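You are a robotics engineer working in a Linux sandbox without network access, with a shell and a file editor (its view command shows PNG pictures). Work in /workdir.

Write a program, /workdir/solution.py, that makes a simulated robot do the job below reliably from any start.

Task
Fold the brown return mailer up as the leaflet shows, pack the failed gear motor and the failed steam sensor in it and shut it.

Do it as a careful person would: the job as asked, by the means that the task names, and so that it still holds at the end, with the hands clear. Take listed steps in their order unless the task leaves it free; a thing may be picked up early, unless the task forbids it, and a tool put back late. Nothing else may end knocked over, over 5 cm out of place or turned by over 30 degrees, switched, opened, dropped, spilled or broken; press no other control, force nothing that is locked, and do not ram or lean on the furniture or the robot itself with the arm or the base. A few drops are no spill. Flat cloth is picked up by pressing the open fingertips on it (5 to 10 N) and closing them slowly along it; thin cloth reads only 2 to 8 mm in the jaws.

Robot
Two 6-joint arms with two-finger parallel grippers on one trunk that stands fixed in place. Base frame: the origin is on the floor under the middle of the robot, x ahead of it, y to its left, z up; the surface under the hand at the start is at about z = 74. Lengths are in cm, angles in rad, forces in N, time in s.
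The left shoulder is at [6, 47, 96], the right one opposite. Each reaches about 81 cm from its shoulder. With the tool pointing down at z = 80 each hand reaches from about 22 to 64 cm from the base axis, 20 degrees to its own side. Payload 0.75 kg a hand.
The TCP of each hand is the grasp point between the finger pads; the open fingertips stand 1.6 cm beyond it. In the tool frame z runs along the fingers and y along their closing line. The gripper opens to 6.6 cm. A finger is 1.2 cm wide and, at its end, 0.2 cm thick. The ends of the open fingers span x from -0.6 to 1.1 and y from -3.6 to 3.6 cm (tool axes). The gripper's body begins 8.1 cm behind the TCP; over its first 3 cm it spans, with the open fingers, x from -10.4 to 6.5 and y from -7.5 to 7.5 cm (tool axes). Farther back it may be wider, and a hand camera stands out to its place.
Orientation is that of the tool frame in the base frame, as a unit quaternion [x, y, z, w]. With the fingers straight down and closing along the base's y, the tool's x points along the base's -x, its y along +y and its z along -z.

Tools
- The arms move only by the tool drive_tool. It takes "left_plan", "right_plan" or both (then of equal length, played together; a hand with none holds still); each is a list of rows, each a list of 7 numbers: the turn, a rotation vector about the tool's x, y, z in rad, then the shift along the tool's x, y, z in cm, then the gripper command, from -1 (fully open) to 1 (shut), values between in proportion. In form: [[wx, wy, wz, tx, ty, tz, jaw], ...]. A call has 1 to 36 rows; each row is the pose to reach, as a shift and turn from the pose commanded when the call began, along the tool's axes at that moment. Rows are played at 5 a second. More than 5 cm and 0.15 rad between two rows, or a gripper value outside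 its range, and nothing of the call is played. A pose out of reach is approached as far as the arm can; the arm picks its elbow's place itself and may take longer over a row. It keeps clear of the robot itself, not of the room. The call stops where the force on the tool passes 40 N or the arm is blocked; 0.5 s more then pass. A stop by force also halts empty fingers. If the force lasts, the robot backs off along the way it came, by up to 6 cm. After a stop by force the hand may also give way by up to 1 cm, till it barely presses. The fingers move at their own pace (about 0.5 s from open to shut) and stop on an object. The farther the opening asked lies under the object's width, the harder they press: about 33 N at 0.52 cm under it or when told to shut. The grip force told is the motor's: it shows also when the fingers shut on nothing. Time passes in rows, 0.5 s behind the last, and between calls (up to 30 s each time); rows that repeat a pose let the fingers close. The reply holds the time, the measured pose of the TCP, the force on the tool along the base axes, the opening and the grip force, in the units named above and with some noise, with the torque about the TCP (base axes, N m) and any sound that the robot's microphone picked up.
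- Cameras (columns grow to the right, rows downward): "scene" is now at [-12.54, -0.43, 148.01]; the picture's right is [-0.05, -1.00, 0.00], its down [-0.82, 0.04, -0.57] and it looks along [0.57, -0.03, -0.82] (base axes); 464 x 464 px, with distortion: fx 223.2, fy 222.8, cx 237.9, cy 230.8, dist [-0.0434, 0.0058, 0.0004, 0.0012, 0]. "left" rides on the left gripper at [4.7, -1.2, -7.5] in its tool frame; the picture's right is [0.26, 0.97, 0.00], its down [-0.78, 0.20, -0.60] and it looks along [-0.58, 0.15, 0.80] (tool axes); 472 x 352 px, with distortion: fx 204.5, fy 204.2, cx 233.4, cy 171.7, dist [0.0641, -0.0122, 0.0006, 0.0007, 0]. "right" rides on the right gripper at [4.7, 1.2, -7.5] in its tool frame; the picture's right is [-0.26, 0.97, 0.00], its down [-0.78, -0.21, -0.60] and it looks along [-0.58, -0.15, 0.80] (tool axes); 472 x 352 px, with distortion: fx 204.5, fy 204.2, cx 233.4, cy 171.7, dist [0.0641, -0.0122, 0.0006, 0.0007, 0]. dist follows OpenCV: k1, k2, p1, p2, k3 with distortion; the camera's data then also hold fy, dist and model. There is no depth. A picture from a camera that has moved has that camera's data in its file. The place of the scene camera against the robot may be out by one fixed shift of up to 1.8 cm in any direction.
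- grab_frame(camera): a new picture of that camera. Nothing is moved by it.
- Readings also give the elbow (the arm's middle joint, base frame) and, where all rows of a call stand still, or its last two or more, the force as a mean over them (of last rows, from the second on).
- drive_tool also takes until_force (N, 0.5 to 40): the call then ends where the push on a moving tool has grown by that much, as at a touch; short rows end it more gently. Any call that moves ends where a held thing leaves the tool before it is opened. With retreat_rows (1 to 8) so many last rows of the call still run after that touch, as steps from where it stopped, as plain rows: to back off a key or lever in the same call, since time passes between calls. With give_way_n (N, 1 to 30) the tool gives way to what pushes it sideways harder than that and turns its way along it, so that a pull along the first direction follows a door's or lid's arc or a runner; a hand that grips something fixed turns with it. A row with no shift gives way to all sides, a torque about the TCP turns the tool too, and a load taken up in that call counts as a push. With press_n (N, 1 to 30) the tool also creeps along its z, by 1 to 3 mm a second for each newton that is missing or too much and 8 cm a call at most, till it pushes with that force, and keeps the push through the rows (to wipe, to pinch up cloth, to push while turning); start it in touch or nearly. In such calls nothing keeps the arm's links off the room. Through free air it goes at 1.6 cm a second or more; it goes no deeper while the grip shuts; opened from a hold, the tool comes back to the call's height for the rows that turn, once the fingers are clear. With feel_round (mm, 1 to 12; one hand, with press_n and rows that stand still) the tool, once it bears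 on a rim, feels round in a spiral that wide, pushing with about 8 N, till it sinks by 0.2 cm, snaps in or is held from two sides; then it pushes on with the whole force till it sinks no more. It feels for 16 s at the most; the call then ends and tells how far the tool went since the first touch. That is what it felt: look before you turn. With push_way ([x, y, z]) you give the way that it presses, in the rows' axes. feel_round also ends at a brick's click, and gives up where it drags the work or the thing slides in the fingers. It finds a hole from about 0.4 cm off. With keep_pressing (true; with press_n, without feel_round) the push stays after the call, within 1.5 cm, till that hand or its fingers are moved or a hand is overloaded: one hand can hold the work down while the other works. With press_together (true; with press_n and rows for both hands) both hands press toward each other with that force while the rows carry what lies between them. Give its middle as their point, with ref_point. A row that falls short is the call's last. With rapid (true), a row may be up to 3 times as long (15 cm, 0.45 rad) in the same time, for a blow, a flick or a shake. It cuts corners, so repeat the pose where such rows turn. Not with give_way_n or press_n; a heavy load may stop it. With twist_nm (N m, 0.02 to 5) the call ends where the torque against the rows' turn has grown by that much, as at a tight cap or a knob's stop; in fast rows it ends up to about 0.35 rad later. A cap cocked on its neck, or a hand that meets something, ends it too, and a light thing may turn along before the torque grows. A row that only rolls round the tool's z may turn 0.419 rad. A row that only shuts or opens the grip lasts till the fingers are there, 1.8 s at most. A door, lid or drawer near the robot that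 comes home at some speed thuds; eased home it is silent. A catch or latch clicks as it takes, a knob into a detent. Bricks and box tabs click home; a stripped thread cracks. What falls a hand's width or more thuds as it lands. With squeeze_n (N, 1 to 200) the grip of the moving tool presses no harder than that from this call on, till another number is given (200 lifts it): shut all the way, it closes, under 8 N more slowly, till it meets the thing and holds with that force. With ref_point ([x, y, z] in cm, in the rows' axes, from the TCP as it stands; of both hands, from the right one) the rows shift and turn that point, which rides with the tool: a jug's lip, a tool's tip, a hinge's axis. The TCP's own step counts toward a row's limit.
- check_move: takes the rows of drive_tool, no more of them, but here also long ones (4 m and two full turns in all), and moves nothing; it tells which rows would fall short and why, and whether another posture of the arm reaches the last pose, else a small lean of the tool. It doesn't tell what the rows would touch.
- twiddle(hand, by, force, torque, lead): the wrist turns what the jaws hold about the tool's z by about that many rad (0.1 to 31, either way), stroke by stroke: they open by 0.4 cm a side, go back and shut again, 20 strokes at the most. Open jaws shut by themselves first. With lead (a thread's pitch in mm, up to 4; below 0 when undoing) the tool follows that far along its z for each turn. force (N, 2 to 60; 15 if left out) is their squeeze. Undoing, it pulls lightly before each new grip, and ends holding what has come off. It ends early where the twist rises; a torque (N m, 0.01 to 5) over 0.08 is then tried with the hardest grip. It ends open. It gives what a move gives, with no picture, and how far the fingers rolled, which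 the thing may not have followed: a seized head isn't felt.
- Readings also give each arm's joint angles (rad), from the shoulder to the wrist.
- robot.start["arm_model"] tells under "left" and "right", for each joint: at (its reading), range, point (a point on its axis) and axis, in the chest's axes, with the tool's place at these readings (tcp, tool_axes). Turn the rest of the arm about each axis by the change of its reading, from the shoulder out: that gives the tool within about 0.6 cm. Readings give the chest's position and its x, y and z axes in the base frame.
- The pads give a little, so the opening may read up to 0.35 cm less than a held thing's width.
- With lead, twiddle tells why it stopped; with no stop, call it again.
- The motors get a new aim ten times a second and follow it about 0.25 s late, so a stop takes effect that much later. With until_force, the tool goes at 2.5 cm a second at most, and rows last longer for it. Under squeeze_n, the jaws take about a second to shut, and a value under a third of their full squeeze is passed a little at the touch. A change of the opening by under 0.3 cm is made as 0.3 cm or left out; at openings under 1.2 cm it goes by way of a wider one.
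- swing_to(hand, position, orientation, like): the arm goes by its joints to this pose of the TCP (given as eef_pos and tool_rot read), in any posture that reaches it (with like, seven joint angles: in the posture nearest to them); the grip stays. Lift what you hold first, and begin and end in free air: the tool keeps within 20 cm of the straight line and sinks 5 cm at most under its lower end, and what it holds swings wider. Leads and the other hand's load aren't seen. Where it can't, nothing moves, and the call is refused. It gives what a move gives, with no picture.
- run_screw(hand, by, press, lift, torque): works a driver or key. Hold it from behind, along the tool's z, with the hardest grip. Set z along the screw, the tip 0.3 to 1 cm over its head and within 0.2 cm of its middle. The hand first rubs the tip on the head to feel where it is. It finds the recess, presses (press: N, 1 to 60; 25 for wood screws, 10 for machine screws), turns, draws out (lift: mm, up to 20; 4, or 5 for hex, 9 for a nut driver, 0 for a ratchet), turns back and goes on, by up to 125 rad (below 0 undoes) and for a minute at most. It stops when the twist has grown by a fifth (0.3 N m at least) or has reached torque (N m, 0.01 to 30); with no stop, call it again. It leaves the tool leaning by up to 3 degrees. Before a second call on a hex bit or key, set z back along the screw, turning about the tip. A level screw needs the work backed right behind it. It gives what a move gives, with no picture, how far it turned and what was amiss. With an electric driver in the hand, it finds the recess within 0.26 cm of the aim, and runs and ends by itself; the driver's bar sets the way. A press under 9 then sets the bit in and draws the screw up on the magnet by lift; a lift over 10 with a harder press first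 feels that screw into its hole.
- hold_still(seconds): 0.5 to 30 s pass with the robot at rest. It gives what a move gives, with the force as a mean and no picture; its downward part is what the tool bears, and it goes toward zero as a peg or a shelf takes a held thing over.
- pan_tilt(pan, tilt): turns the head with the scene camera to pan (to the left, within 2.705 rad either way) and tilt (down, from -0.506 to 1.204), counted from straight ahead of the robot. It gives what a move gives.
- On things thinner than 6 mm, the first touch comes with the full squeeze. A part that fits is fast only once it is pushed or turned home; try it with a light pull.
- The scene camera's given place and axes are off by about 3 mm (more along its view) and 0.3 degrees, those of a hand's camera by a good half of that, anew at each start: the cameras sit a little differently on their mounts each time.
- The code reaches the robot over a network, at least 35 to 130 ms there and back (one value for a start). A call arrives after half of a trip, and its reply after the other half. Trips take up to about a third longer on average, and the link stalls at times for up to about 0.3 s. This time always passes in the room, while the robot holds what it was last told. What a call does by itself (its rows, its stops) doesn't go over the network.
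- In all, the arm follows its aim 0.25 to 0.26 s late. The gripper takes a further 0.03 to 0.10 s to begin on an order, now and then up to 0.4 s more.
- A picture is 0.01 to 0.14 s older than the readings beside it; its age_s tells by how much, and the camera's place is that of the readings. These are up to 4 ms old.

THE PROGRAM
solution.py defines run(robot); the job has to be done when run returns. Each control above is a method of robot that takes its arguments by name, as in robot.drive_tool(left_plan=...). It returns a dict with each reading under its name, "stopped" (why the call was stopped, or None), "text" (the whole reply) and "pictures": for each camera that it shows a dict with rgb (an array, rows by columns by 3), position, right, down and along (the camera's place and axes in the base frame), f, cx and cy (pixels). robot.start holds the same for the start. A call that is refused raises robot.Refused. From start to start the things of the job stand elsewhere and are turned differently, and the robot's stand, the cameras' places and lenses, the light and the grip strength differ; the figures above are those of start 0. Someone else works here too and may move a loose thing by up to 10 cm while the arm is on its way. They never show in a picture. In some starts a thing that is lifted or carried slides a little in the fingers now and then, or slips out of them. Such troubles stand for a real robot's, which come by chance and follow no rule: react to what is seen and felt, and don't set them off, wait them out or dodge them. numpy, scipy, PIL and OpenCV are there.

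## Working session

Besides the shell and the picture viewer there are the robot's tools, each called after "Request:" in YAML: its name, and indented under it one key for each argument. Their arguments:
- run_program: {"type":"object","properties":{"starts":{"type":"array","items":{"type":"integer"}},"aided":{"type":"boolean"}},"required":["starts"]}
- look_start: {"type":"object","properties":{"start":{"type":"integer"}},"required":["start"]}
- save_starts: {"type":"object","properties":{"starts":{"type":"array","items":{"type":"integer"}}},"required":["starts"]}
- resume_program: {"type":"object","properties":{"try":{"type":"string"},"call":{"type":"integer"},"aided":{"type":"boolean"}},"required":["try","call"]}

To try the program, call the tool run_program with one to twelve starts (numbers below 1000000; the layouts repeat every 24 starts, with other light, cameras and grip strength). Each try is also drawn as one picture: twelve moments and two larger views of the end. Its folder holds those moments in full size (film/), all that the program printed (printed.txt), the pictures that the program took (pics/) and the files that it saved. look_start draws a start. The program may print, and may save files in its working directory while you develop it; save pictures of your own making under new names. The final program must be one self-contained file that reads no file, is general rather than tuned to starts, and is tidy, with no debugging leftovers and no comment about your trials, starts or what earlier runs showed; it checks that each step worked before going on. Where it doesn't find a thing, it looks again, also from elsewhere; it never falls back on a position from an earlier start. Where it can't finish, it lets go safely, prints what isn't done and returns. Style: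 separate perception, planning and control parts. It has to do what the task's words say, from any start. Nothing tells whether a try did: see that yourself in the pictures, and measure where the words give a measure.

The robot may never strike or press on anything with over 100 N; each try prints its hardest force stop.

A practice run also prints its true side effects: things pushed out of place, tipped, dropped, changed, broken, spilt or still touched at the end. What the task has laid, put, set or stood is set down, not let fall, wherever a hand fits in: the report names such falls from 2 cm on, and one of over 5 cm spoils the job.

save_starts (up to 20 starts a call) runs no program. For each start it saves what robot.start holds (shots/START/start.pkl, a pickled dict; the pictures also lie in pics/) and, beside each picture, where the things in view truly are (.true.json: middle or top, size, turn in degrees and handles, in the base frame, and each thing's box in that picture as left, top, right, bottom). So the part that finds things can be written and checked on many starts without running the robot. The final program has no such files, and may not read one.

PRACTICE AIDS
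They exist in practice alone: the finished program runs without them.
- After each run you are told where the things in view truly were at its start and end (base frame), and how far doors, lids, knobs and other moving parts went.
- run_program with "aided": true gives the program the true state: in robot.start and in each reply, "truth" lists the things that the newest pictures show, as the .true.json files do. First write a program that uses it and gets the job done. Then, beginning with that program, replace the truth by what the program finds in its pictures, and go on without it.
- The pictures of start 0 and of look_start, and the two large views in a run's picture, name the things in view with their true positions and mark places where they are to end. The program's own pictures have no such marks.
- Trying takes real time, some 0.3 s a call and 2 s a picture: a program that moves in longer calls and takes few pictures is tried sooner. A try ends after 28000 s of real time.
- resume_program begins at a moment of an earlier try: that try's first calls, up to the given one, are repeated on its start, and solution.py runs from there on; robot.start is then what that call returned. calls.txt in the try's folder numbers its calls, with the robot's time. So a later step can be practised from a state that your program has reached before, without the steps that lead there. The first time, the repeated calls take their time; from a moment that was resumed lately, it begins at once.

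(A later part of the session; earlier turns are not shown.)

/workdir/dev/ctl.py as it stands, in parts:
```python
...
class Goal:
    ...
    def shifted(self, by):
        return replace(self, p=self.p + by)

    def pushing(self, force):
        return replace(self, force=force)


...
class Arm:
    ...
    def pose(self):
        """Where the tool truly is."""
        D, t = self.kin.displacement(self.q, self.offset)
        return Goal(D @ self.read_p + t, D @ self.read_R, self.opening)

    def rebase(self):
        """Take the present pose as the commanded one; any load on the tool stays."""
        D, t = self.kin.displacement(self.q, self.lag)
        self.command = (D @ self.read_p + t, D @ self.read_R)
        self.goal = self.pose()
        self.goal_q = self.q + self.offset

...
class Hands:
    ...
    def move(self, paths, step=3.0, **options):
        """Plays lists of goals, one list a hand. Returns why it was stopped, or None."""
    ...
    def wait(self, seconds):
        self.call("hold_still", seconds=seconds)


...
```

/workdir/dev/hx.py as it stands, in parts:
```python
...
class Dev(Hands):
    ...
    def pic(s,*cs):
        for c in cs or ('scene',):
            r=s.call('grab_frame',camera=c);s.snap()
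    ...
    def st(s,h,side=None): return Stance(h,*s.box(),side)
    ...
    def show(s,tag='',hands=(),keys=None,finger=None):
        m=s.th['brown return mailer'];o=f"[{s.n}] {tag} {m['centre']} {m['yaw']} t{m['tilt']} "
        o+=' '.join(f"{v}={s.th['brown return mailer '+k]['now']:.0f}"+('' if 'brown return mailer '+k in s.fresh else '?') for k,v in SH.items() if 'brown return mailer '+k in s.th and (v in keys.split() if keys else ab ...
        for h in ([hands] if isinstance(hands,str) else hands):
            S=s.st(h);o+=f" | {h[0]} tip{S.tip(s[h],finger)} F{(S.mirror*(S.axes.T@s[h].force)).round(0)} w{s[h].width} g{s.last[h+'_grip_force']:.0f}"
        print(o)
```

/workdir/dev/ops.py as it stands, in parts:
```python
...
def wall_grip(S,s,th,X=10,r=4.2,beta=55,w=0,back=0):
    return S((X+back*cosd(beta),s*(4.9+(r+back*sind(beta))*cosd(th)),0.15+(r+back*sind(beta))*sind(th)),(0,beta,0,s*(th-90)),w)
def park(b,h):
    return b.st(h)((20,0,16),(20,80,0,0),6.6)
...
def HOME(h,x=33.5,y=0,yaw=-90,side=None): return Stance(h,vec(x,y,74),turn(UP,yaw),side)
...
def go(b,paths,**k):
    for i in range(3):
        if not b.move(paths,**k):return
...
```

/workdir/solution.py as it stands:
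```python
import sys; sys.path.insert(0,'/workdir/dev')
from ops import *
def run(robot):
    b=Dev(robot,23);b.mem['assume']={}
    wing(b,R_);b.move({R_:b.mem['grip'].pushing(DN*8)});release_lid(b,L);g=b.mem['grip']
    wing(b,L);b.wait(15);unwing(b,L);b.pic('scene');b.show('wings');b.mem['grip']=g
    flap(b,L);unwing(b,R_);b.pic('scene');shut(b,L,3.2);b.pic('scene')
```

```bash
cd /workdir; cat > dev/lg2 <<'E'
#!/bin/bash
/workdir/dev/lg | sed 's/ l[fb]e=[0-9]*?*//g; s/ r[fb]e=[0-9]*?*//g; s/ [lr][oti]=[0-9]*?*//g'; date
E
chmod +x dev/lg2; dev/lg2; ls -ld --time-style=full-iso runs/028_* runs/06[23]*; ls -l --time-style=full-iso runs/028_*/calls.txt runs/028_*/solution.py
```

```text
/workdir/runs/063_start23
snap (422.6, (38.58, 5.67, 81.11), (33.26, -21.9, 91.12)) (422.6, (38.59, 5.67, 81.09), (33.25, -21.9, 91.13)) 281
[283] wing [34.1, -1.0, 74.1] -91.0 t0 F=89 B=90 L=-2 | r tip[10.26  7.29 10.98] F[-0. -1. -2.] w6.55 g0
[284] wing [34.1, -0.9, 74.2] -92.0 t0 F=89? B=90 L=-2 rw=131 | r tip[ 5.79  3.27 11.4 ] F[ 7. -5.  3.] w4.51 g1
[285] pinch [34.2, -0.9, 74.2] -91.0 t0 F=89? B=90 L=-2 rw=172 | r tip[ 4.65  4.93 11.19] F[ 6. -8.  6.] w0.52 g34
[287] unloaded [34.2, -0.9, 74.2] -91.0 t0 F=89? B=90 L=-1 rw=172 | l tip[5.5  4.95 6.8 ] F[-1. -3.  9.] w0.18 g33
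[288] released [34.2, -0.9, 74.2] -91.0 t0 F=89 B=89 rw=172 | l tip[20.5  -0.44 14.91] F[-1.  0. -5.] w6.59 g0
[289] wing [34.2, -0.8, 74.2] -91.0 t1 F=89? B=89 rw=172 | l tip[ 9.97  7.17 11.4 ] F[ 3. -6.  3.] w6.59 g0
[290] wing [34.4, -0.7, 74.2] -92.0 t0 F=89? B=89? lw=129 rw=172 | l tip[ 5.42  2.9  11.51] F[ 5. -5.  4.] w4.48 g0
[291] pinch [34.5, -0.7, 74.2] -93.0 t1 F=89? B=89? L=2 lw=172 rw=172 | l tip[ 4.76  4.98 11.41] F[ 7. -7.  5.] w0.55 g22
[293] unwing [34.6, -0.8, 74.2] -93.0 t1 F=90 B=90 L=2 lw=103 rw=172 | l tip[19.87 -0.4  15.89] F[ 3. -4. -1.] w6.59 g0
[294] wings [34.6, -0.8, 74.2] -93.0 t1 F=90 B=90 L=2 lw=103 rw=172
[296] flap [34.6, -0.8, 74.2] -93.0 t1 F=90 B=90 L=1 lw=103 rw=172 | l tip[-0.02  7.06 19.43] F[-10.  13.   2.] w6.59 g0
[297] flap 30 [34.7, -0.7, 74.3] -93.0 t2 F=90 B=90 L=7 T=33 lw=103 rw=172 | l tip[ 0.19  2.61 19.01] F[-9. 16.  1.] w6.51 g0 | r tip[ 4.69  4.44 11.1 ] F[ 5. -8. 14.] w0.52 g33
[298] flap 60 [34.7, -0.7, 74.4] -93.0 t3 F=90 B=90 L=7 T=68 lw=103 rw=172 | l tip[ 0.26  0.99 17.41] F[-6. 10.  0.] w6.55 g0 | r tip[ 4.67  4.51 11.08] F[ 4. -6. 12.] w0.52 g33
[299] flap 90 [34.7, -0.7, 74.4] -93.0 t3 F=90 B=90 L=6 T=96 lw=103 rw=172 | l tip[ 0.25  0.82 15.45] F[ 7. -6.  4.] w6.59 g0 | r tip[ 4.69  4.6  11.1 ] F[ 1. -1. 10.] w0.52 g33
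[300] flap 125 [35.0, -0.6, 74.4] -95.0 t3 F=90 B=90 L=5 T=116 lw=103 rw=172 | l tip[ 0.02  1.82 14.38] F[ 2. -4. 16.] w4.33 g5 | r tip[ 4.72  4.65 11.08] F[-3.  6. 10.] w0.48 g33
[301] straddle [35.4, -0.5, 74.4] -97.0 t3 F=90 B=90 L=6 T=116 lw=103 rw=172 | l tip[ 0.04  2.51 14.68] F[ 9. -6.  5.] w2.7 g17
[302] unwing [35.9, -0.4, 74.2] -101.0 t0 F=90 B=90 L=6 T=116 lw=103 rw=109 | r tip[20.34  0.48 15.67] F[ 4. -4. -0.] w6.47 g0
[304] shut 15 [36.6, -0.5, 74.1] -102.0 t0 F=90 B=90 L=20 T=116 lw=103 rw=107 | l tip[-0.41 -0.3  13.46] F[-5.  4.  8.] w2.77 g15
[305] shut 30 [36.6, -0.5, 74.1] -102.0 t0 F=90 B=90 L=34 T=116 lw=103 rw=107 | l tip[-0.37 -1.99 11.96] F[-4.  2.  5.] w2.77 g7
[306] shut 45 [36.9, -0.6, 74.1] -102.0 t0 F=90 B=90 L=52 T=112 lw=103 rw=103 | l tip[-0.34 -3.63  9.7 ] F[-4.  5.  0.] w2.85 g2
[307] shut 57 [36.9, -0.6, 74.1] -102.0 t0 F=89 B=91 L=61 T=106 lw=103 rw=103 | l tip[-0.24 -4.39  8.28] F[-3.  1.  4.] w3.11 g2
[308] shut 65 [36.9, -0.6, 74.1] -102.0 t0 F=89 B=91 L=65 T=105 lw=103 rw=103 | l tip[-0.19 -4.75  7.28] F[-2. -1.  5.] w3.74 g1
[309] shut 72 [36.9, -0.6, 74.1] -102.0 t0 F=89 B=91 L=74 T=102 lw=103 rw=103 | l tip[-0.09 -5.22  6.04] F[-1. -2.  4.] w4.14 g0
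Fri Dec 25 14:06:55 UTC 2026
drwxr-xr-x 4 agent agent 4096 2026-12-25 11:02:36.915213531 +0000 runs/028_start1
drwxr-xr-x 4 agent agent 4096 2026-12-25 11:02:36.403213554 +0000 runs/028_start2
drwxr-xr-x 4 agent agent 4096 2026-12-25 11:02:35.159213610 +0000 runs/028_start23
drwxr-xr-x 4 agent agent 4096 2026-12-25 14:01:42.990730937 +0000 runs/062_start23
drwxr-xr-x 4 agent agent 4096 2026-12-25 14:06:52.070717056 +0000 runs/063_start23
-rw-r--r-- 1 agent agent 1323 1970-01-01 00:00:00.000000000 +0000 runs/028_start1/calls.txt
-rw-r--r-- 1 agent agent  858 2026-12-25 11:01:32.186587159 +0000 runs/028_start1/solution.py
-rw-r--r-- 1 agent agent 1323 1970-01-01 00:00:00.000000000 +0000 runs/028_start2/calls.txt
-rw-r--r-- 1 agent agent  858 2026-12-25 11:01:32.117274568 +0000 runs/028_start2/solution.py
-rw-r--r-- 1 agent agent 1324 1970-01-01 00:00:00.000000000 +0000 runs/028_start23/calls.txt
-rw-r--r-- 1 agent agent  858 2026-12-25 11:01:32.263382373 +0000 runs/028_start23/solution.py
```

```bash
cd /workdir; cat > solution.py <<'E'
import sys; sys.path.insert(0,'/workdir/dev')
from ops import *
def run(robot):
    b=Dev(robot,23);b.mem['assume']={};h=L;S=b.st(h);fr=(0,-1,0);re=(0,1,0)
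    b[h].rebase();p=b[h].pose();t=S.tip(b[h],re);b.show('begin',h,finger=re)
    att=(0,60,0,20)
    b.move({h:S(t,att,6.6,re).shifted(UP*0.0)},step=0.5);b.show('open',h,finger=re)
    att=(0,60,0,5)
    for z in (7.2,6.8,6.5,6.2,5.9,5.5):
        go(b,{h:S((0,t[1],z),att,6.6,re)},step=0.3);b.show(f'z {z}',h,finger=re)
    for z in (6.3,6.8,7.5,10):
        go(b,{h:S((0,t[1],z),att,6.6,re)},step=0.5);b.show(f'z {z}',h,finger=re)
    b.move({h:park(b,h)});b.pic('scene');b.show('end');b.wait(10);b.pic('scene');b.show('end')
E
tail -3 runs/063_start23/calls.txt;dev/pre 063 309
```

```text
308 492.5 s drive_tool
309 493.6 s drive_tool
310 493.7 s grab_frame
   watch 310 left: lid/f:-0.0@1.0
   CHECK call 310 left ['wrist singular'] [32.63  0.29 83.17] [ 1.04  0.5   1.86  0.52  0.08 -1.39]
   watch 311 left: lid/f:-0.4@1.0
   watch 312 left: lid/f:-0.4@1.0
   watch 313 left: lid/f:-0.4@1.0
   watch 314 left: lid/f:-0.4@1.0
   watch 315 left: lid/f:-0.5@1.0
   watch 316 left: lid/f:-0.7@1.0
   watch 317 left: lid/f:-0.4@1.0
   watch 318 left: lid/f:-0.4@1.0
   watch 319 left: lid/f:-0.3@1.0
time 506.19999999999993
```

Request:
resume_program:
  try: "063_start23"
  call: 309
  aided: true

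```text
start 23: the program ran to its end; ended at 519 s after 15 calls; force stops 0; side effects: none; picture: runs/064_start23/film.png
truly, at the start (base frame, cm): brown return mailer middle [35.1, -1.9, 74.1], turned -82.0 degrees; failed gear motor middle [39.5, 29.3, 74.9], turned -104.0 degrees; brown return mailer inside top [35.5, -1.9, 74.3], turned -82.0 degrees; failed steam sensor middle [30.6, -28.9, 74.9], turned -89.0 degrees; brown return mailer right inner wall middle [37.6, -19.4, 74.1], turned to -0.0 degrees (shut 90.0, open 0.0); brown return mailer right wall top middle [37.2, -16.2, 74.1], turned to -0.0 degrees (shut 90.0, open 0.0); brown return mailer right outer wall middle [36.7, -13.0, 74.1], turned to -0.0 degrees (shut 90.0, open 0.0); brown return mailer right front ear middle [29.0, -13.0, 74.1], turned to -0.0 degrees (shut 90.0, open 0.0); brown return mailer right back ear middle [44.1, -10.8, 74.1], turned to 0.0 degrees (shut 90.0, open 0.0); brown return mailer left inner wall middle [32.6, 15.5, 74.1], turned to -0.0 degrees (shut 90.0, open 0.0); brown return mailer left wall top middle [33.0, 12.4, 74.1], turned to -0.0 degrees (shut 90.0, open 0.0); brown return mailer left outer wall middle [33.5, 9.2, 74.1], turned to -0.0 degrees (shut 90.0, open 0.0); brown return mailer left front ear middle [26.1, 7.0, 74.1], turned to -0.0 degrees (shut 90.0, open 0.0); brown return mailer left back ear middle [41.2, 9.2, 74.1], turned to 0.0 degrees (shut 90.0, open 0.0); brown return mailer right lid wing middle [51.7, -8.9, 74.1], turned to 0.0 degrees (shut 90.0, open 0.0); brown return mailer front wall middle [27.4, -3.0, 74.1], turned to 0.0 degrees (shut 90.0, open 0.0)
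truly, at the end (base frame, cm): brown return mailer right wall top middle [35.2, -8.5, 80.0], turned to 80.6 degrees (shut 90.0, open 0.0); brown return mailer left wall top middle [38.6, 7.2, 80.0], turned to 80.7 degrees (shut 90.0, open 0.0); brown return mailer right outer wall middle [35.1, -8.8, 77.1], turned to 89.6 degrees (shut 90.0, open 0.0); brown return mailer left outer wall middle [38.7, 7.5, 77.1], turned to 89.6 degrees (shut 90.0, open 0.0); brown return mailer right inner wall middle [35.3, -8.1, 77.2], turned to 98.6 degrees (shut 90.0, open 0.0); brown return mailer right front ear middle [32.5, -7.9, 76.9], turned to 89.4 degrees (shut 90.0, open 0.0); brown return mailer left inner wall middle [38.5, 6.8, 77.2], turned to 98.5 degrees (shut 90.0, open 0.0); brown return mailer right back ear middle [37.9, -9.0, 76.9], turned to 89.4 degrees (shut 90.0, open 0.0); brown return mailer right lid wing middle [35.6, -7.2, 77.7], turned to 103.3 degrees (shut 90.0, open 0.0); brown return mailer left lid wing middle [38.4, 5.9, 77.7], turned to 103.2 degrees (shut 90.0, open 0.0); brown return mailer lid middle [36.9, -0.7, 79.7], turned to 91.5 degrees (shut 90.0, open 0.0); brown return mailer front wall middle [32.1, 0.4, 77.0], turned to 89.1 degrees (shut 90.0, open 0.0); brown return mailer back wall middle [41.6, -1.7, 77.1], turned to 91.3 degrees (shut 90.0, open 0.0); leaflet middle [75.8, 9.6, 87.3], turned -87.0 degrees
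truly, parts that move: brown return mailer right inner wall turns from 90 (shut) to 0 (open) degrees: -0 at the start, -0 to 99.2 on the way, 98.6 at the end; brown return mailer right wall top turns from 90 (shut) to 0 (open) degrees: -0 at the start, -0 to 80.6 on the way, 80.6 at the end; brown return mailer right outer wall turns from 90 (shut) to 0 (open) degrees: -0 at the start, -0 to 89.6 on the way, 89.6 at the end; brown return mailer right front ear turns from 90 (shut) to 0 (open) degrees: -0 at the start, -0 to 89.4 on the way, 89.4 at the end; brown return mailer right back ear turns from 90 (shut) to 0 (open) degrees: 0 at the start, 0 to 89.4 on the way, 89.4 at the end; brown return mailer left inner wall turns from 90 (shut) to 0 (open) degrees: -0 at the start, -0 to 98.6 on the way, 98.5 at the end; brown return mailer left wall top turns from 90 (shut) to 0 (open) degrees: -0 at the start, -0 to 80.9 on the way, 80.7 at the end; brown return mailer left outer wall turns from 90 (shut) to 0 (open) degrees: -0 at the start, -0 to 89.6 on the way, 89.6 at the end
```

```bash
cd /workdir; dev/lg2
```

```text
/workdir/runs/064_start23
snap (493.6, (32.5, 0.7, 82.13), (32.3, -20.99, 91.34)) (493.6, (32.52, 0.71, 82.11), (32.29, -20.98, 91.33)) 309
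[309] begin [36.9, -0.6, 74.1] -102.0 t0 F=89 B=91 L=74 T=102 lw=103 rw=103 | l tip[-0.15 -1.72  8.24] F[ 1. -2.  4.] w4.14 g0
[310] open [36.9, -0.6, 74.1] -102.0 t0 F=89 B=91 L=75 T=101 lw=103 rw=103 | l tip[ 0.24 -1.2   8.  ] F[ 0.  2. -1.] w6.59 g0
[311] z 7.2 [36.9, -0.6, 74.1] -102.0 t0 F=89 B=91 L=82 T=97 lw=103 rw=103 | l tip[ 0.14 -1.4   7.36] F[ 4. -4.  4.] w6.59 g1
[312] z 6.8 [36.9, -0.6, 74.1] -102.0 t0 F=89 B=91 L=86 T=94 lw=103 rw=103 | l tip[ 0.08 -1.37  6.97] F[ 1. -2.  5.] w6.59 g0
[313] z 6.5 [36.9, -0.6, 74.1] -102.0 t0 F=89 B=91 L=89 T=91 lw=103 rw=103 | l tip[ 0.05 -1.35  6.6 ] F[ 1. -1.  5.] w6.59 g0
[314] z 6.2 [36.9, -0.6, 74.1] -102.0 t0 F=89 B=91 L=91 T=89 lw=103 rw=103 | l tip[ 0.06 -1.37  6.44] F[-0.  0.  4.] w6.59 g1
[315] z 5.9 [36.9, -0.6, 74.1] -102.0 t0 F=89 B=91 L=92 T=88 lw=103 rw=103 | l tip[ 0.06 -1.37  6.32] F[ 1. -2.  9.] w6.55 g0
[316] z 5.5 [36.9, -0.6, 74.1] -102.0 t0 F=89 B=91 L=92 T=88 lw=103 rw=103 | l tip[-0.01 -1.28  6.29] F[ 6. -4. 16.] w6.51 g0
[317] z 6.3 [36.9, -0.7, 74.1] -102.0 t0 F=89 B=91 L=92 T=88 lw=103 rw=103 | l tip[ 0.14 -1.43  6.31] F[-4.  4. -2.] w6.59 g0
[318] z 6.8 [36.9, -0.6, 74.1] -102.0 t0 F=89 B=91 L=92 T=88 lw=103 rw=103 | l tip[ 0.24 -1.64  6.33] F[-2.  1. -4.] w6.59 g0
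[319] z 7.5 [36.9, -0.6, 74.1] -102.0 t0 F=89 B=91 L=92 T=88 lw=103 rw=103 | l tip[ 0.24 -1.7   6.91] F[-1.  1. -4.] w6.59 g0
[320] z 10 [36.9, -0.6, 74.1] -102.0 t0 F=89 B=91 L=92 T=88 lw=103 rw=103 | l tip[ 0.23 -1.79  9.4 ] F[-1.  0. -5.] w6.59 g0
[322] end [36.9, -0.6, 74.1] -102.0 t0 F=89 B=91? L=92 T=88 lw=103 rw=103
[324] end [36.9, -0.6, 74.1] -102.0 t0 F=89 B=91? L=92 T=88 lw=103 rw=103
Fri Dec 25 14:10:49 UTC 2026
```

```bash
cd /workdir; for r in 043 044 045 046; do echo == $r; grep -v "^snap" runs/${r}_start23/log.txt | cut -c1-170 | head -48; done 2>/dev/null | head -130
```

```text
== 043
[7] squeeze in[ 2.96 -4.38  0.43] out[  2.86 -10.6    0.17] w6.22 t14.8 [35.1, -1.9, 74.1] -82.0 t0 
[8] tilt in[ 2.93 -4.39  0.41] out[  2.84 -10.42   1.57] w6.14 t16.8 [35.1, -1.9, 74.1] -82.0 t0 F=14
[9] tilt in[ 2.87 -4.61  0.47] out[ 2.83 -9.76  3.16] w5.81 t18.5 [35.1, -1.9, 74.1] -82.0 t0 F=32
[10] let go in[ 3.54 -4.27  2.32] out[  3.43 -10.07   5.44] w6.59 t20.1 [35.1, -1.9, 74.2] -82.0 t0 F=10
[14] hold [35.1, -1.9, 74.1] -82.0 t0 F=10 | l tip[2.3  2.77 0.88] F[16. -9. 23.] w0.0
[17] behind [35.2, -1.9, 74.1] -82.0 t0 F=10 | r tip[  2.97 -11.31   0.29] F[ 6. -5. 10.] w6.59
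[18] in [35.2, -1.9, 74.1] -82.0 t0 F=10 | r tip[  2.89 -11.22   0.28] F[ 7. -6.  7.] w6.59
[19] up [35.2, -2.0, 74.1] -82.0 t0 F=17 | r tip[  2.99 -10.38   1.15] F[ 3. -7. -2.] w6.59
[20] up [35.3, -2.0, 74.1] -81.0 t0 F=33 | r tip[ 2.98 -9.68  2.61] F[ 3. -8. -5.] w6.59
[21] up [35.6, -2.1, 74.2] -80.0 t0 F=64 | r tip[ 3.01 -7.44  4.98] F[-0. -2. -8.] w6.59
[22] pinch [35.6, -2.1, 74.1] -80.0 t0 F=88 | r tip[ 2.97 -4.93  4.54] F[-2.  1.  3.] w0.26
[25] alone [35.9, -2.0, 74.1] -80.0 t0 F=87 | r tip[ 2.82 -5.05  4.54] F[ 6. -5. 16.] w0.26
[27] home [36.2, -0.3, 74.1] -90.0 t0 F=70 | r tip[ 2.92 -6.47  4.26] F[ 6.  7. 16.] w0.44
[28] fold 115 [36.2, -0.3, 74.1] -90.0 t0 F=103 | r tip[ 2.86 -4.05  4.4 ] F[ 7.  5. 22.] w0.37
[29] fold 130 [35.2, -0.3, 74.1] -93.0 t0 F=128 | r tip[ 2.86 -2.37  3.61] F[ 3.  6. 20.] w0.22
[30] fold 140 [34.0, -0.2, 74.1] -92.0 t0 F=139 lfe=-3 rfe=-3 | r tip[ 2.82 -1.78  3.02] F[ 5.  3. 20.] w0.22
[32] held [33.9, -0.2, 74.1] -92.0 t0 F=141 lfe=-9 rfe=-9 | r tip[ 2.82 -1.62  2.91] F[ 4.  4. 20.] w0.22
[33] back [33.2, 0.3, 74.2] -92.0 t0 F=81 lfe=-1 rfe=-1 | r tip[ 2.9  -5.58  4.38] F[ 3.  2. 12.] w0.22
[34] free [33.2, 0.2, 74.2] -92.0 t0 F=78 lfe=-1 rfe=-1 | r tip[ 3.92 -7.45  7.59] F[-8.  3. -4.] w3.03
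[36] free [33.2, 0.2, 74.2] -92.0 t0 F=78 lfe=-1 rfe=-1 | r tip[11.88 -0.87 10.82] F[-1.  0. -4.] w6.59
[42] squeeze in[7.43 7.04 0.38] out[12.27  7.05  0.14] w4.85 t75.4 [33.2, 0.2, 74.2] -92.0 t0 F=78 lfe=-1 rfe=-1
[43] tilt in[7.44 7.12 0.41] out[12.12  7.12  1.31] w4.77 t76.8 [33.2, 0.2, 74.2] -92.0 t0 F=78 lfe=-1 rfe=-1 rbe=15
[44] tilt in[7.39 7.12 0.45] out[11.53  7.12  2.57] w4.66 t78.0 [33.2, 0.2, 74.2] -92.0 t0 F=78 lfe=-1 rfe=-1 rbe=33
[45] let go in[7.28 7.18 2.38] out[13.07  7.21  5.53] w6.59 t79.6 [33.3, 0.4, 74.2] -92.0 t0 F=78 lfe=-1 rfe=-1 rbe=11
[47] end [33.3, 0.4, 74.2] -92.0 t0 F=78? lfe=-1 rfe=-1 rbe=11
== 044
[49] swung [33.3, 0.4, 74.2] -92.0 t0 F=78 lfe=-1 rfe=-1 rbe=11 | r tip[16.36  1.66 10.8 ] F[-3.  4. -4.] w6.59
[53] hold [33.3, 0.4, 74.1] -92.0 t0 F=78 lfe=-1 rfe=-1 rbe=11 | l tip[-0.1  -0.22  0.5 ] F[ 14. -10.  23.] w0.0
[56] ready [33.4, 0.3, 74.1] -92.0 t0 F=78 lfe=-1 rfe=-1 rbe=11 | r tip[13.13  7.88  1.54] F[ 2. -3.  2.] w6.59
[59] down [33.4, 0.3, 74.1] -92.0 t0 F=78 lfe=-1 rfe=-1 rbe=11 | r tip[13.11  7.85  0.55] F[ 3. -4.  3.] w6.59
[60] under [33.4, 0.3, 74.1] -92.0 t0 F=78 lfe=-1 rfe=-1 rbe=19 | r tip[10.54  7.9   0.43] F[ 5. -5.  3.] w6.59
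[61] under [33.4, 0.3, 74.1] -92.0 t0 F=78 lfe=-1 rfe=-1 rbe=33 | r tip[8.73 8.05 0.4 ] F[ 6. -5.  3.] w6.59
[64] sweep 10 [33.4, 0.3, 74.1] -92.0 t0 F=78 B=2 lfe=-1 rfe=-1 rbe=32 | r tip[8.73 8.   0.45] F[-4.  6. -6.] w6.59
[65] sweep 20 [33.4, 0.3, 74.1] -92.0 t0 F=78 B=9 lfe=-1 rfe=-1 rbe=38 | r tip[8.7  7.88 1.16] F[ 0. -1. -1.] w6.03
[66] sweep 35 [33.4, 0.3, 74.1] -92.0 t0 F=78 B=6 lfe=-1 rfe=-1 rbe=60 | r tip[8.88 7.78 1.87] F[1. 2. 0.] w5.07
[67] sweep 50 [33.4, 0.3, 74.1] -91.0 t0 F=78 lfe=-1 rfe=-1 rbe=82 | r tip[8.66 7.07 2.88] F[ 4. -6.  3.] w4.0
[68] sweep 65 [33.4, 0.3, 74.1] -91.0 t0 F=78 lfe=-1 rfe=-1 rbe=85 | r tip[8.58 6.26 3.14] F[ 0.  2. -5.] w3.0
== 045
[49] swung [33.3, 0.4, 74.2] -92.0 t0 F=78 lfe=-1 rfe=-1 rbe=11 | r tip[16.35  1.65 10.74] F[-4.  5. -4.] w6.59
[53] hold [33.3, 0.4, 74.1] -92.0 t0 F=78 lfe=-1 rfe=-1 rbe=11 | l tip[-0.05 -0.17  0.52] F[14. -8. 21.] w0.0
[56] ready [33.4, 0.3, 74.1] -92.0 t0 F=78 lfe=-1 rfe=-1 rbe=11 | r tip[13.11  8.43  1.34] F[ 3. -5.  3.] w6.59
[57] down [33.4, 0.3, 74.1] -92.0 t0 F=78 lfe=-1 rfe=-1 rbe=11 | r tip[13.    8.42  0.42] F[ 3. -4.  3.] w6.59
[58] under [33.4, 0.3, 74.1] -92.0 t0 F=78 lfe=-1 rfe=-1 rbe=19 | r tip[10.42  9.22  0.31] F[ 4. -5.  3.] w6.59
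[59] under [33.4, 0.3, 74.1] -92.0 t0 F=78 lfe=-1 rfe=-1 rbe=33 | r tip[8.36 9.37 0.24] F[ 5. -5.  2.] w6.59
[60] sweep 10 [33.4, 0.3, 74.1] -91.0 t0 F=78 B=5 lfe=-1 rfe=-1 rbe=31 | r tip[8.33 9.42 0.58] F[-1.  8. -9.] w6.59
[61] sweep 20 [33.4, 0.3, 74.1] -91.0 t0 F=78 B=10 lfe=-1 rfe=-1 rbe=36 | r tip[8.23 9.37 1.08] F[ 2.  4. -6.] w6.1
[62] sweep 35 [33.5, 0.3, 74.1] -91.0 t0 F=78 B=23 lfe=-1 rfe=-1 rbe=32 | r tip[8.08 9.13 2.02] F[ 4.  4. -1.] w5.11
[63] sweep 50 [33.5, 0.4, 74.1] -91.0 t0 F=78 B=38 lfe=-1 rfe=-1 rbe=24 | r tip[8.09 8.56 3.02] F[ 8. -1.  1.] w4.11
[64] sweep 65 [33.5, 0.3, 74.1] -91.0 t0 F=78 B=56 lfe=-1 rfe=-1 rbe=18 | r tip[7.56 7.35 3.47] F[ 5.  4. -6.] w3.07
[65] pinch [33.5, 0.3, 74.1] -91.0 t0 F=78 B=65 lfe=-1 rfe=-1 rbe=5 | r tip[7.07 6.66 4.12] F[ 4. -4.  4.] w0.22
[68] alone [33.0, 0.6, 74.1] -91.0 t0 F=78 B=64 lfe=-1? rfe=-1 rbe=4 | r tip[7.02 6.72 4.11] F[ 4. -4.  5.] w0.22
[69] fold 90 [33.0, 0.6, 74.2] -91.0 t0 F=78 B=89 lfe=-1? rfe=-1 rbe=3 | r tip[7.08 4.95 4.51] F[-3.  4.  6.] w0.22
[70] fold 115 [33.0, 0.6, 74.1] -91.0 t0 F=78 B=115 lfe=-1? rfe=-1 rbe=2 | r tip[7.08 3.15 4.1 ] F[ 3. -2. 10.] w0.22
[71] fold 130 [33.1, 0.7, 74.1] -91.0 t0 F=78 B=132 lfe=-1? rfe=-1 | r tip[7.09 2.07 3.4 ] F[ 5. -4. 14.] w0.22
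[72] fold 138 [33.1, 0.7, 74.1] -91.0 t0 F=78 B=136 lfe=-1? rfe=-1 rbe=-1 | r tip[7.11 1.9  3.18] F[ 3. -1. 16.] w0.22
[74] held [33.1, 0.7, 74.1] -91.0 t0 F=78 B=137 lfe=-1? rfe=-1 rbe=-2 | r tip[7.12 1.86 3.15] F[ 1.  0. 13.] w0.22
[75] back [33.5, 0.9, 74.3] -92.0 t1 F=78 B=85 lfe=-1? rfe=-1 ro=1 | r tip[7.24 5.23 4.46] F[ 3. -5.  3.] w0.22
[77] free [33.1, 0.8, 74.1] -96.0 t0 F=78? B=76 lfe=-1 rfe=-1 rbe=6 | r tip[12.16  5.67  8.64] F[-4.  5. -5.] w3.0
== 046
[84] grip [32.7, 0.9, 74.2] -96.0 t0 F=87 B=74 lfe=-1 rfe=-1 lbe=-1? rbe=6 | r tip[ 2.34 -5.05  3.78] F[ 5. -1.  2.] w0.18
[87] home [35.1, -0.1, 74.4] -91.0 t2 F=86 B=73 lfe=-1 rfe=-1 lbe=-1? rbe=6 | r tip[ 2.37 -5.    4.19] F[-1.  0.  3.] w0.18
[88] bear [35.2, -0.1, 74.2] -91.0 t0 F=89 B=73 lfe=-1 rfe=-1 lbe=-1 rbe=6 | r tip[ 2.31 -5.01  3.78] F[ 3. -2. 14.] w0.18
[91] ear [35.2, -0.1, 74.1] -91.0 t0 F=88 B=73 lfe=-1 rfe=-1 lbe=-3 rbe=6 | l tip[11.67  7.61  2.52] F[ 7. -5.  4.] w0.0
[92] ear 90 [35.2, -0.1, 74.1] -91.0 t0 F=88 B=76 lfe=-1 rfe=-1 lbe=92 rbe=6 | l tip[7.98 1.79 3.5 ] F[ 3. -1. -3.] w0.0
[93] ear 125 [35.2, -0.1, 74.1] -91.0 t0 F=88 B=69 lfe=-1 rfe=-1 lbe=118 rbe=6 | l tip[6.16 2.18 3.63] F[ 5. -4.  3.] w0.0
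[94] ear 138 [35.2, -0.1, 74.1] -91.0 t0 F=88 B=67 lfe=-1 rfe=-1 lbe=129 rbe=6 | l tip[5.65 2.81 3.57] F[ 5. -5.  4.] w0.0
[95] off [35.2, -0.1, 74.1] -91.0 t0 F=88 B=67 lfe=-1 rfe=-1 lbe=64 rbe=6 | l tip[12.09  2.43  5.15] F[-3.  4. -6.] w0.0
[97] ear [35.2, -0.1, 74.1] -91.0 t0 F=88 B=67 lfe=-1 rfe=-1 lbe=64 rbe=6 | l tip[11.31 -6.7   2.95] F[ 3. -3.  4.] w0.0
[98] ear 90 [35.2, -0.1, 74.1] -91.0 t0 F=88 B=67 lfe=83 rfe=-1 lbe=64 rbe=6 | l tip[ 8.55 -1.92  3.13] F[ 5. -3.  4.] w0.0
[99] ear 125 [35.2, -0.1, 74.1] -91.0 t0 F=88 B=67 lfe=133 rfe=-1 lbe=64 rbe=6 | l tip[ 6.62 -2.28  3.09] F[ 4. -3.  3.] w0.0
[100] ear 138 [35.2, -0.1, 74.1] -91.0 t0 F=88 B=67 lfe=157 rfe=-1 lbe=64 rbe=6 | l tip[ 5.79 -2.87  3.09] F[ 3. -3.  3.] w0.0
[101] off [35.2, -0.1, 74.1] -91.0 t0 F=88 B=67 lfe=80 rfe=-1 lbe=64 rbe=6 | l tip[12.48 -2.39  4.82] F[-3.  4. -6.] w0.0
[103] ears [35.3, -0.1, 74.1] -91.0 t0 F=88 B=67 lfe=80 rfe=-1 lbe=64 rbe=6 | l tip[15.94 -0.19  7.75] F[-0. -0. -5.] w0.0
[106] released [35.3, 0.0, 74.1] -91.0 t0 F=88? B=67? lfe=80 rfe=-1 lbe=64 rbe=6 | r tip[19.91 -0.24 15.54] F[-4.  5. -2.] w6.59
[112] grip [35.5, 0.0, 74.2] -91.0 t1 F=87 B=66 lfe=80 rfe=-1 lbe=64 rbe=6? | l tip[ 2.31 -5.06  3.84] F[ 4. -3.  2.] w0.18
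[115] home [35.1, 0.2, 74.3] -90.0 t2 F=86 B=66 lfe=80 rfe=-1 lbe=64 rbe=6? | l tip[ 2.27 -5.03  4.06] F[-0.  1.  3.] w0.18
[116] bear [35.0, 0.2, 74.1] -90.0 t0 F=89 B=66 lfe=80 rfe=-1 lbe=64 rbe=6? | l tip[ 2.27 -4.9   3.73] F[ 4. -2. 11.] w0.18
[118] ear [35.1, 0.2, 74.1] -90.0 t0 F=88 B=66 lfe=80 rfe=-1 lbe=64 rbe=10 | r tip[11.19  7.25  2.45] F[ 3. -5.  4.] w0.0
[119] ear 90 [35.1, 0.1, 74.1] -90.0 t0 F=88 B=78 lfe=80 rfe=-1 lbe=64 rbe=88 | r tip[8.27 2.15 3.45] F[ 1. -1. -3.] w0.0
[120] ear 125 [35.1, 0.1, 74.1] -90.0 t0 F=88 B=67 lfe=80 rfe=-1 lbe=64 rbe=118 | r tip[6.48 2.72 3.75] F[ 5. -5.  4.] w0.0
[121] ear 138 [35.1, 0.1, 74.1] -90.0 t0 F=88 B=65 lfe=80 rfe=-1 lbe=64 rbe=129 | r tip[5.91 3.18 3.59] F[ 4. -5.  3.] w0.0
[122] off [35.1, 0.1, 74.1] -90.0 t0 F=88 B=65 lfe=80 rfe=-1 lbe=64 rbe=65 | r tip[12.48  3.    5.3 ] F[-3.  4. -5.] w0.0
[124] ear [35.1, 0.1, 74.1] -90.0 t0 F=88 B=65 lfe=80 rfe=-1 lbe=64 rbe=65 | r tip[11.04 -6.58  2.89] F[ 4. -3.  3.] w0.0
[125] ear 90 [35.1, 0.1, 74.1] -90.0 t0 F=88 B=65 lfe=80 rfe=86 lbe=64 rbe=65 | r tip[ 8.44 -1.91  2.98] F[ 5. -3.  4.] w0.0
[126] ear 125 [35.1, 0.1, 74.2] -90.0 t0 F=88 B=65 lfe=80 rfe=138 lbe=64 rbe=65 | r tip[ 6.37 -2.36  2.94] F[ 4. -3.  3.] w0.0
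[127] ear 138 [35.1, 0.1, 74.1] -90.0 t0 F=88 B=65 lfe=80 rfe=160 lbe=64 rbe=65 | r tip[ 5.59 -2.99  2.82] F[ 5. -2.  4.] w0.0
[128] off [35.1, 0.1, 74.1] -90.0 t0 F=88 B=65 lfe=80 rfe=81 lbe=64 rbe=65 | r tip[12.34 -2.58  4.82] F[-4.  4. -5.] w0.0
[130] ears [35.1, 0.1, 74.1] -90.0 t0 F=88 B=65 lfe=80 rfe=81? lbe=64 rbe=65 | r tip[15.89 -0.13  7.89] F[ 1.  0. -5.] w0.0
```

```bash
cd /workdir; cat > solution.py <<'E'
import sys; sys.path.insert(0,'/workdir/dev')
from ops import *
def run(robot):
    b=Dev(robot,23);h=R_;S=HOME(h);X=2.8;be=78
    G=lambda th,w=0,back=0,r=3.8:wall_grip(S,-1,th,X,r,be,w,back)
    def probe(tag):
        b.move({h:[G(x) for x in np.arange(138,100,-4)]})
        b.move({h:[G(95,1.5),G(88,2.5),G(85,3)]},step=0.5);b.show(tag,h)
    def again():
        b.move({h:[G(88,3),G(88),G(88)]},step=0.5)
        b.move({h:[G(x).pushing(DN*5) for x in np.linspace(92,140,13)]});b.show('again',h)
    b.show('begin',h)
    b.wait(10);b.show('held',h);probe('after 10')
    again();b.wait(30);b.show('held',h);probe('after 30')
    b.wait(10);b.show('rest',h)
E
sed -n 28,33p runs/043_start23/calls.txt;dev/pre 043 30
```

```text
28 49.2 s drive_tool
29 50.4 s drive_tool
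30 51.4 s drive_tool
31 55.0 s hold_still
32 55.1 s grab_frame
33 58.8 s drive_tool
   watch 32 right: front/f:-0.6@2.0
   watch 35 right: front/f:-0.6@12.0
   watch 37 right: front/f:-0.6@2.0
time 63.6
```

Request:
resume_program:
  try: "043_start23"
  call: 30
  aided: true

```text
start 23: the program ran to its end; ended at 117 s after 9 calls; force stops 0; side effects: none; picture: runs/065_start23/film.png
truly, at the start (base frame, cm): brown return mailer middle [35.1, -1.9, 74.1], turned -82.0 degrees; failed gear motor middle [39.5, 29.3, 74.9], turned -104.0 degrees; brown return mailer inside top [35.5, -1.9, 74.3], turned -82.0 degrees; failed steam sensor middle [30.6, -28.9, 74.9], turned -89.0 degrees; brown return mailer right inner wall middle [37.6, -19.4, 74.1], turned to -0.0 degrees (shut 90.0, open 0.0); brown return mailer right wall top middle [37.2, -16.2, 74.1], turned to -0.0 degrees (shut 90.0, open 0.0); brown return mailer right outer wall middle [36.7, -13.0, 74.1], turned to -0.0 degrees (shut 90.0, open 0.0); brown return mailer right front ear middle [29.0, -13.0, 74.1], turned to -0.0 degrees (shut 90.0, open 0.0); brown return mailer right back ear middle [44.1, -10.8, 74.1], turned to 0.0 degrees (shut 90.0, open 0.0); brown return mailer left inner wall middle [32.6, 15.5, 74.1], turned to -0.0 degrees (shut 90.0, open 0.0); brown return mailer left wall top middle [33.0, 12.4, 74.1], turned to -0.0 degrees (shut 90.0, open 0.0); brown return mailer left outer wall middle [33.5, 9.2, 74.1], turned to -0.0 degrees (shut 90.0, open 0.0); brown return mailer left front ear middle [26.1, 7.0, 74.1], turned to -0.0 degrees (shut 90.0, open 0.0); brown return mailer left back ear middle [41.2, 9.2, 74.1], turned to 0.0 degrees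 (shut 90.0, open 0.0); brown return mailer right lid wing middle [51.7, -8.9, 74.1], turned to 0.0 degrees (shut 90.0, open 0.0); brown return mailer front wall middle [27.4, -3.0, 74.1], turned to 0.0 degrees (shut 90.0, open 0.0)
truly, at the end (base frame, cm): brown return mailer middle [32.0, 0.4, 74.2], turned -91.0 degrees; failed gear motor middle [39.5, 29.3, 74.9], turned -104.0 degrees; brown return mailer inside top [32.4, 0.4, 74.3], turned -91.0 degrees; failed steam sensor middle [30.6, -28.9, 74.9], turned -89.0 degrees; brown return mailer front wall middle [26.9, 0.5, 77.0], turned to 85.5 degrees (shut 90.0, open 0.0); brown return mailer right front ear middle [26.6, -9.6, 76.9], turned to -1.2 degrees (shut 90.0, open 0.0); brown return mailer right outer wall middle [31.7, -10.9, 74.2], turned to 0.3 degrees (shut 90.0, open 0.0); brown return mailer right wall top middle [31.7, -14.1, 74.2], turned to -0.0 degrees (shut 90.0, open 0.0); brown return mailer left front ear middle [27.1, 10.6, 76.9], turned to -1.2 degrees (shut 90.0, open 0.0); brown return mailer back wall middle [39.8, 0.2, 74.1], turned to -0.0 degrees (shut 90.0, open 0.0); brown return mailer right back ear middle [39.4, -9.9, 74.2], turned to 0.3 degrees (shut 90.0, open 0.0); brown return mailer right inner wall middle [31.6, -17.2, 74.2], turned to -0.0 degrees (shut 90.0, open 0.0); brown return mailer left outer wall middle [32.3, 11.6, 74.2], turned to 0.0 degrees (shut 90.0, open 0.0); brown return mailer left inner wall middle [32.4, 18.0, 74.2], turned to 0.0 degrees (shut 90.0, open 0.0); brown return mailer left wall top middle [32.3, 14.9, 74.2], turned to 0.0 degrees (shut 90.0, open 0.0); brown return mailer left back ear middle [39.9, 10.3, 74.2], turned to 0.0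 degrees (shut 90.0, open 0.0)
truly, parts that move: brown return mailer right inner wall turns from 90 (shut) to 0 (open) degrees: -0 at the start, -0 to -0 on the way, -0 at the end; brown return mailer right wall top turns from 90 (shut) to 0 (open) degrees: -0 at the start, -0 to -0 on the way, -0 at the end; brown return mailer right outer wall turns from 90 (shut) to 0 (open) degrees: -0 at the start, -0 to 0.3 on the way, 0.3 at the end; brown return mailer right front ear turns from 90 (shut) to 0 (open) degrees: -0 at the start, -14 to -0 on the way, -1.2 at the end; brown return mailer right back ear turns from 90 (shut) to 0 (open) degrees: 0 at the start, 0 to 0.3 on the way, 0.3 at the end; brown return mailer left inner wall turns from 90 (shut) to 0 (open) degrees: -0 at the start, -0 to -0 on the way, 0 at the end; brown return mailer left wall top turns from 90 (shut) to 0 (open) degrees: -0 at the start, -0 to -0 on the way, 0 at the end; brown return mailer left outer wall turns from 90 (shut) to 0 (open) degrees: -0 at the start, -0 to 0.1 on the way, 0 at the end
```

```bash
cd /workdir; dev/lg
```

```text
/workdir/runs/065_start23
snap (51.4, (31.96, 18.28, 90.2), (33.77, -3.6, 78.62)) (51.4, (31.98, 18.28, 90.2), (33.76, -3.61, 78.63)) 30
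[30] begin [34.0, -0.2, 74.1] -92.0 t0 F=139 lfe=-3 rfe=-3 | r tip[ 2.8  -1.77  3.01] F[ 5.  4. 21.] w0.22 g33
[31] held [33.9, -0.2, 74.1] -92.0 t0 F=142 lfe=-11 rfe=-11 | r tip[ 2.83 -1.62  2.84] F[ 3.  5. 18.] w0.22 g33
[33] after 10 [33.0, 0.0, 74.2] -92.0 t0 F=82 lfe=-1 rfe=-1 | r tip[ 2.88 -6.53  2.7 ] F[-8.  3. -4.] w3.0 g0
[35] again [31.8, 0.2, 74.1] -91.0 t0 F=141 lfe=-6 rfe=-6 | r tip[ 2.77 -2.66  2.03] F[ 13. -11.  19.] w0.18 g33
[36] held [31.9, 0.3, 74.1] -91.0 t0 F=143 lfe=-14 rfe=-14 | r tip[ 2.74 -2.6   1.93] F[ 8. -6. 14.] w0.18 g33
[38] after 30 [32.0, 0.4, 74.2] -91.0 t0 F=86 lfe=-1 rfe=-1 | r tip[ 3.06 -5.63  2.7 ] F[-8.  4. -4.] w3.0 g0
[39] rest [32.0, 0.4, 74.2] -91.0 t0 F=86 lfe=-1 rfe=-1 | r tip[ 3.11 -5.63  2.83] F[-4.  3. -3.] w3.0 g0
```

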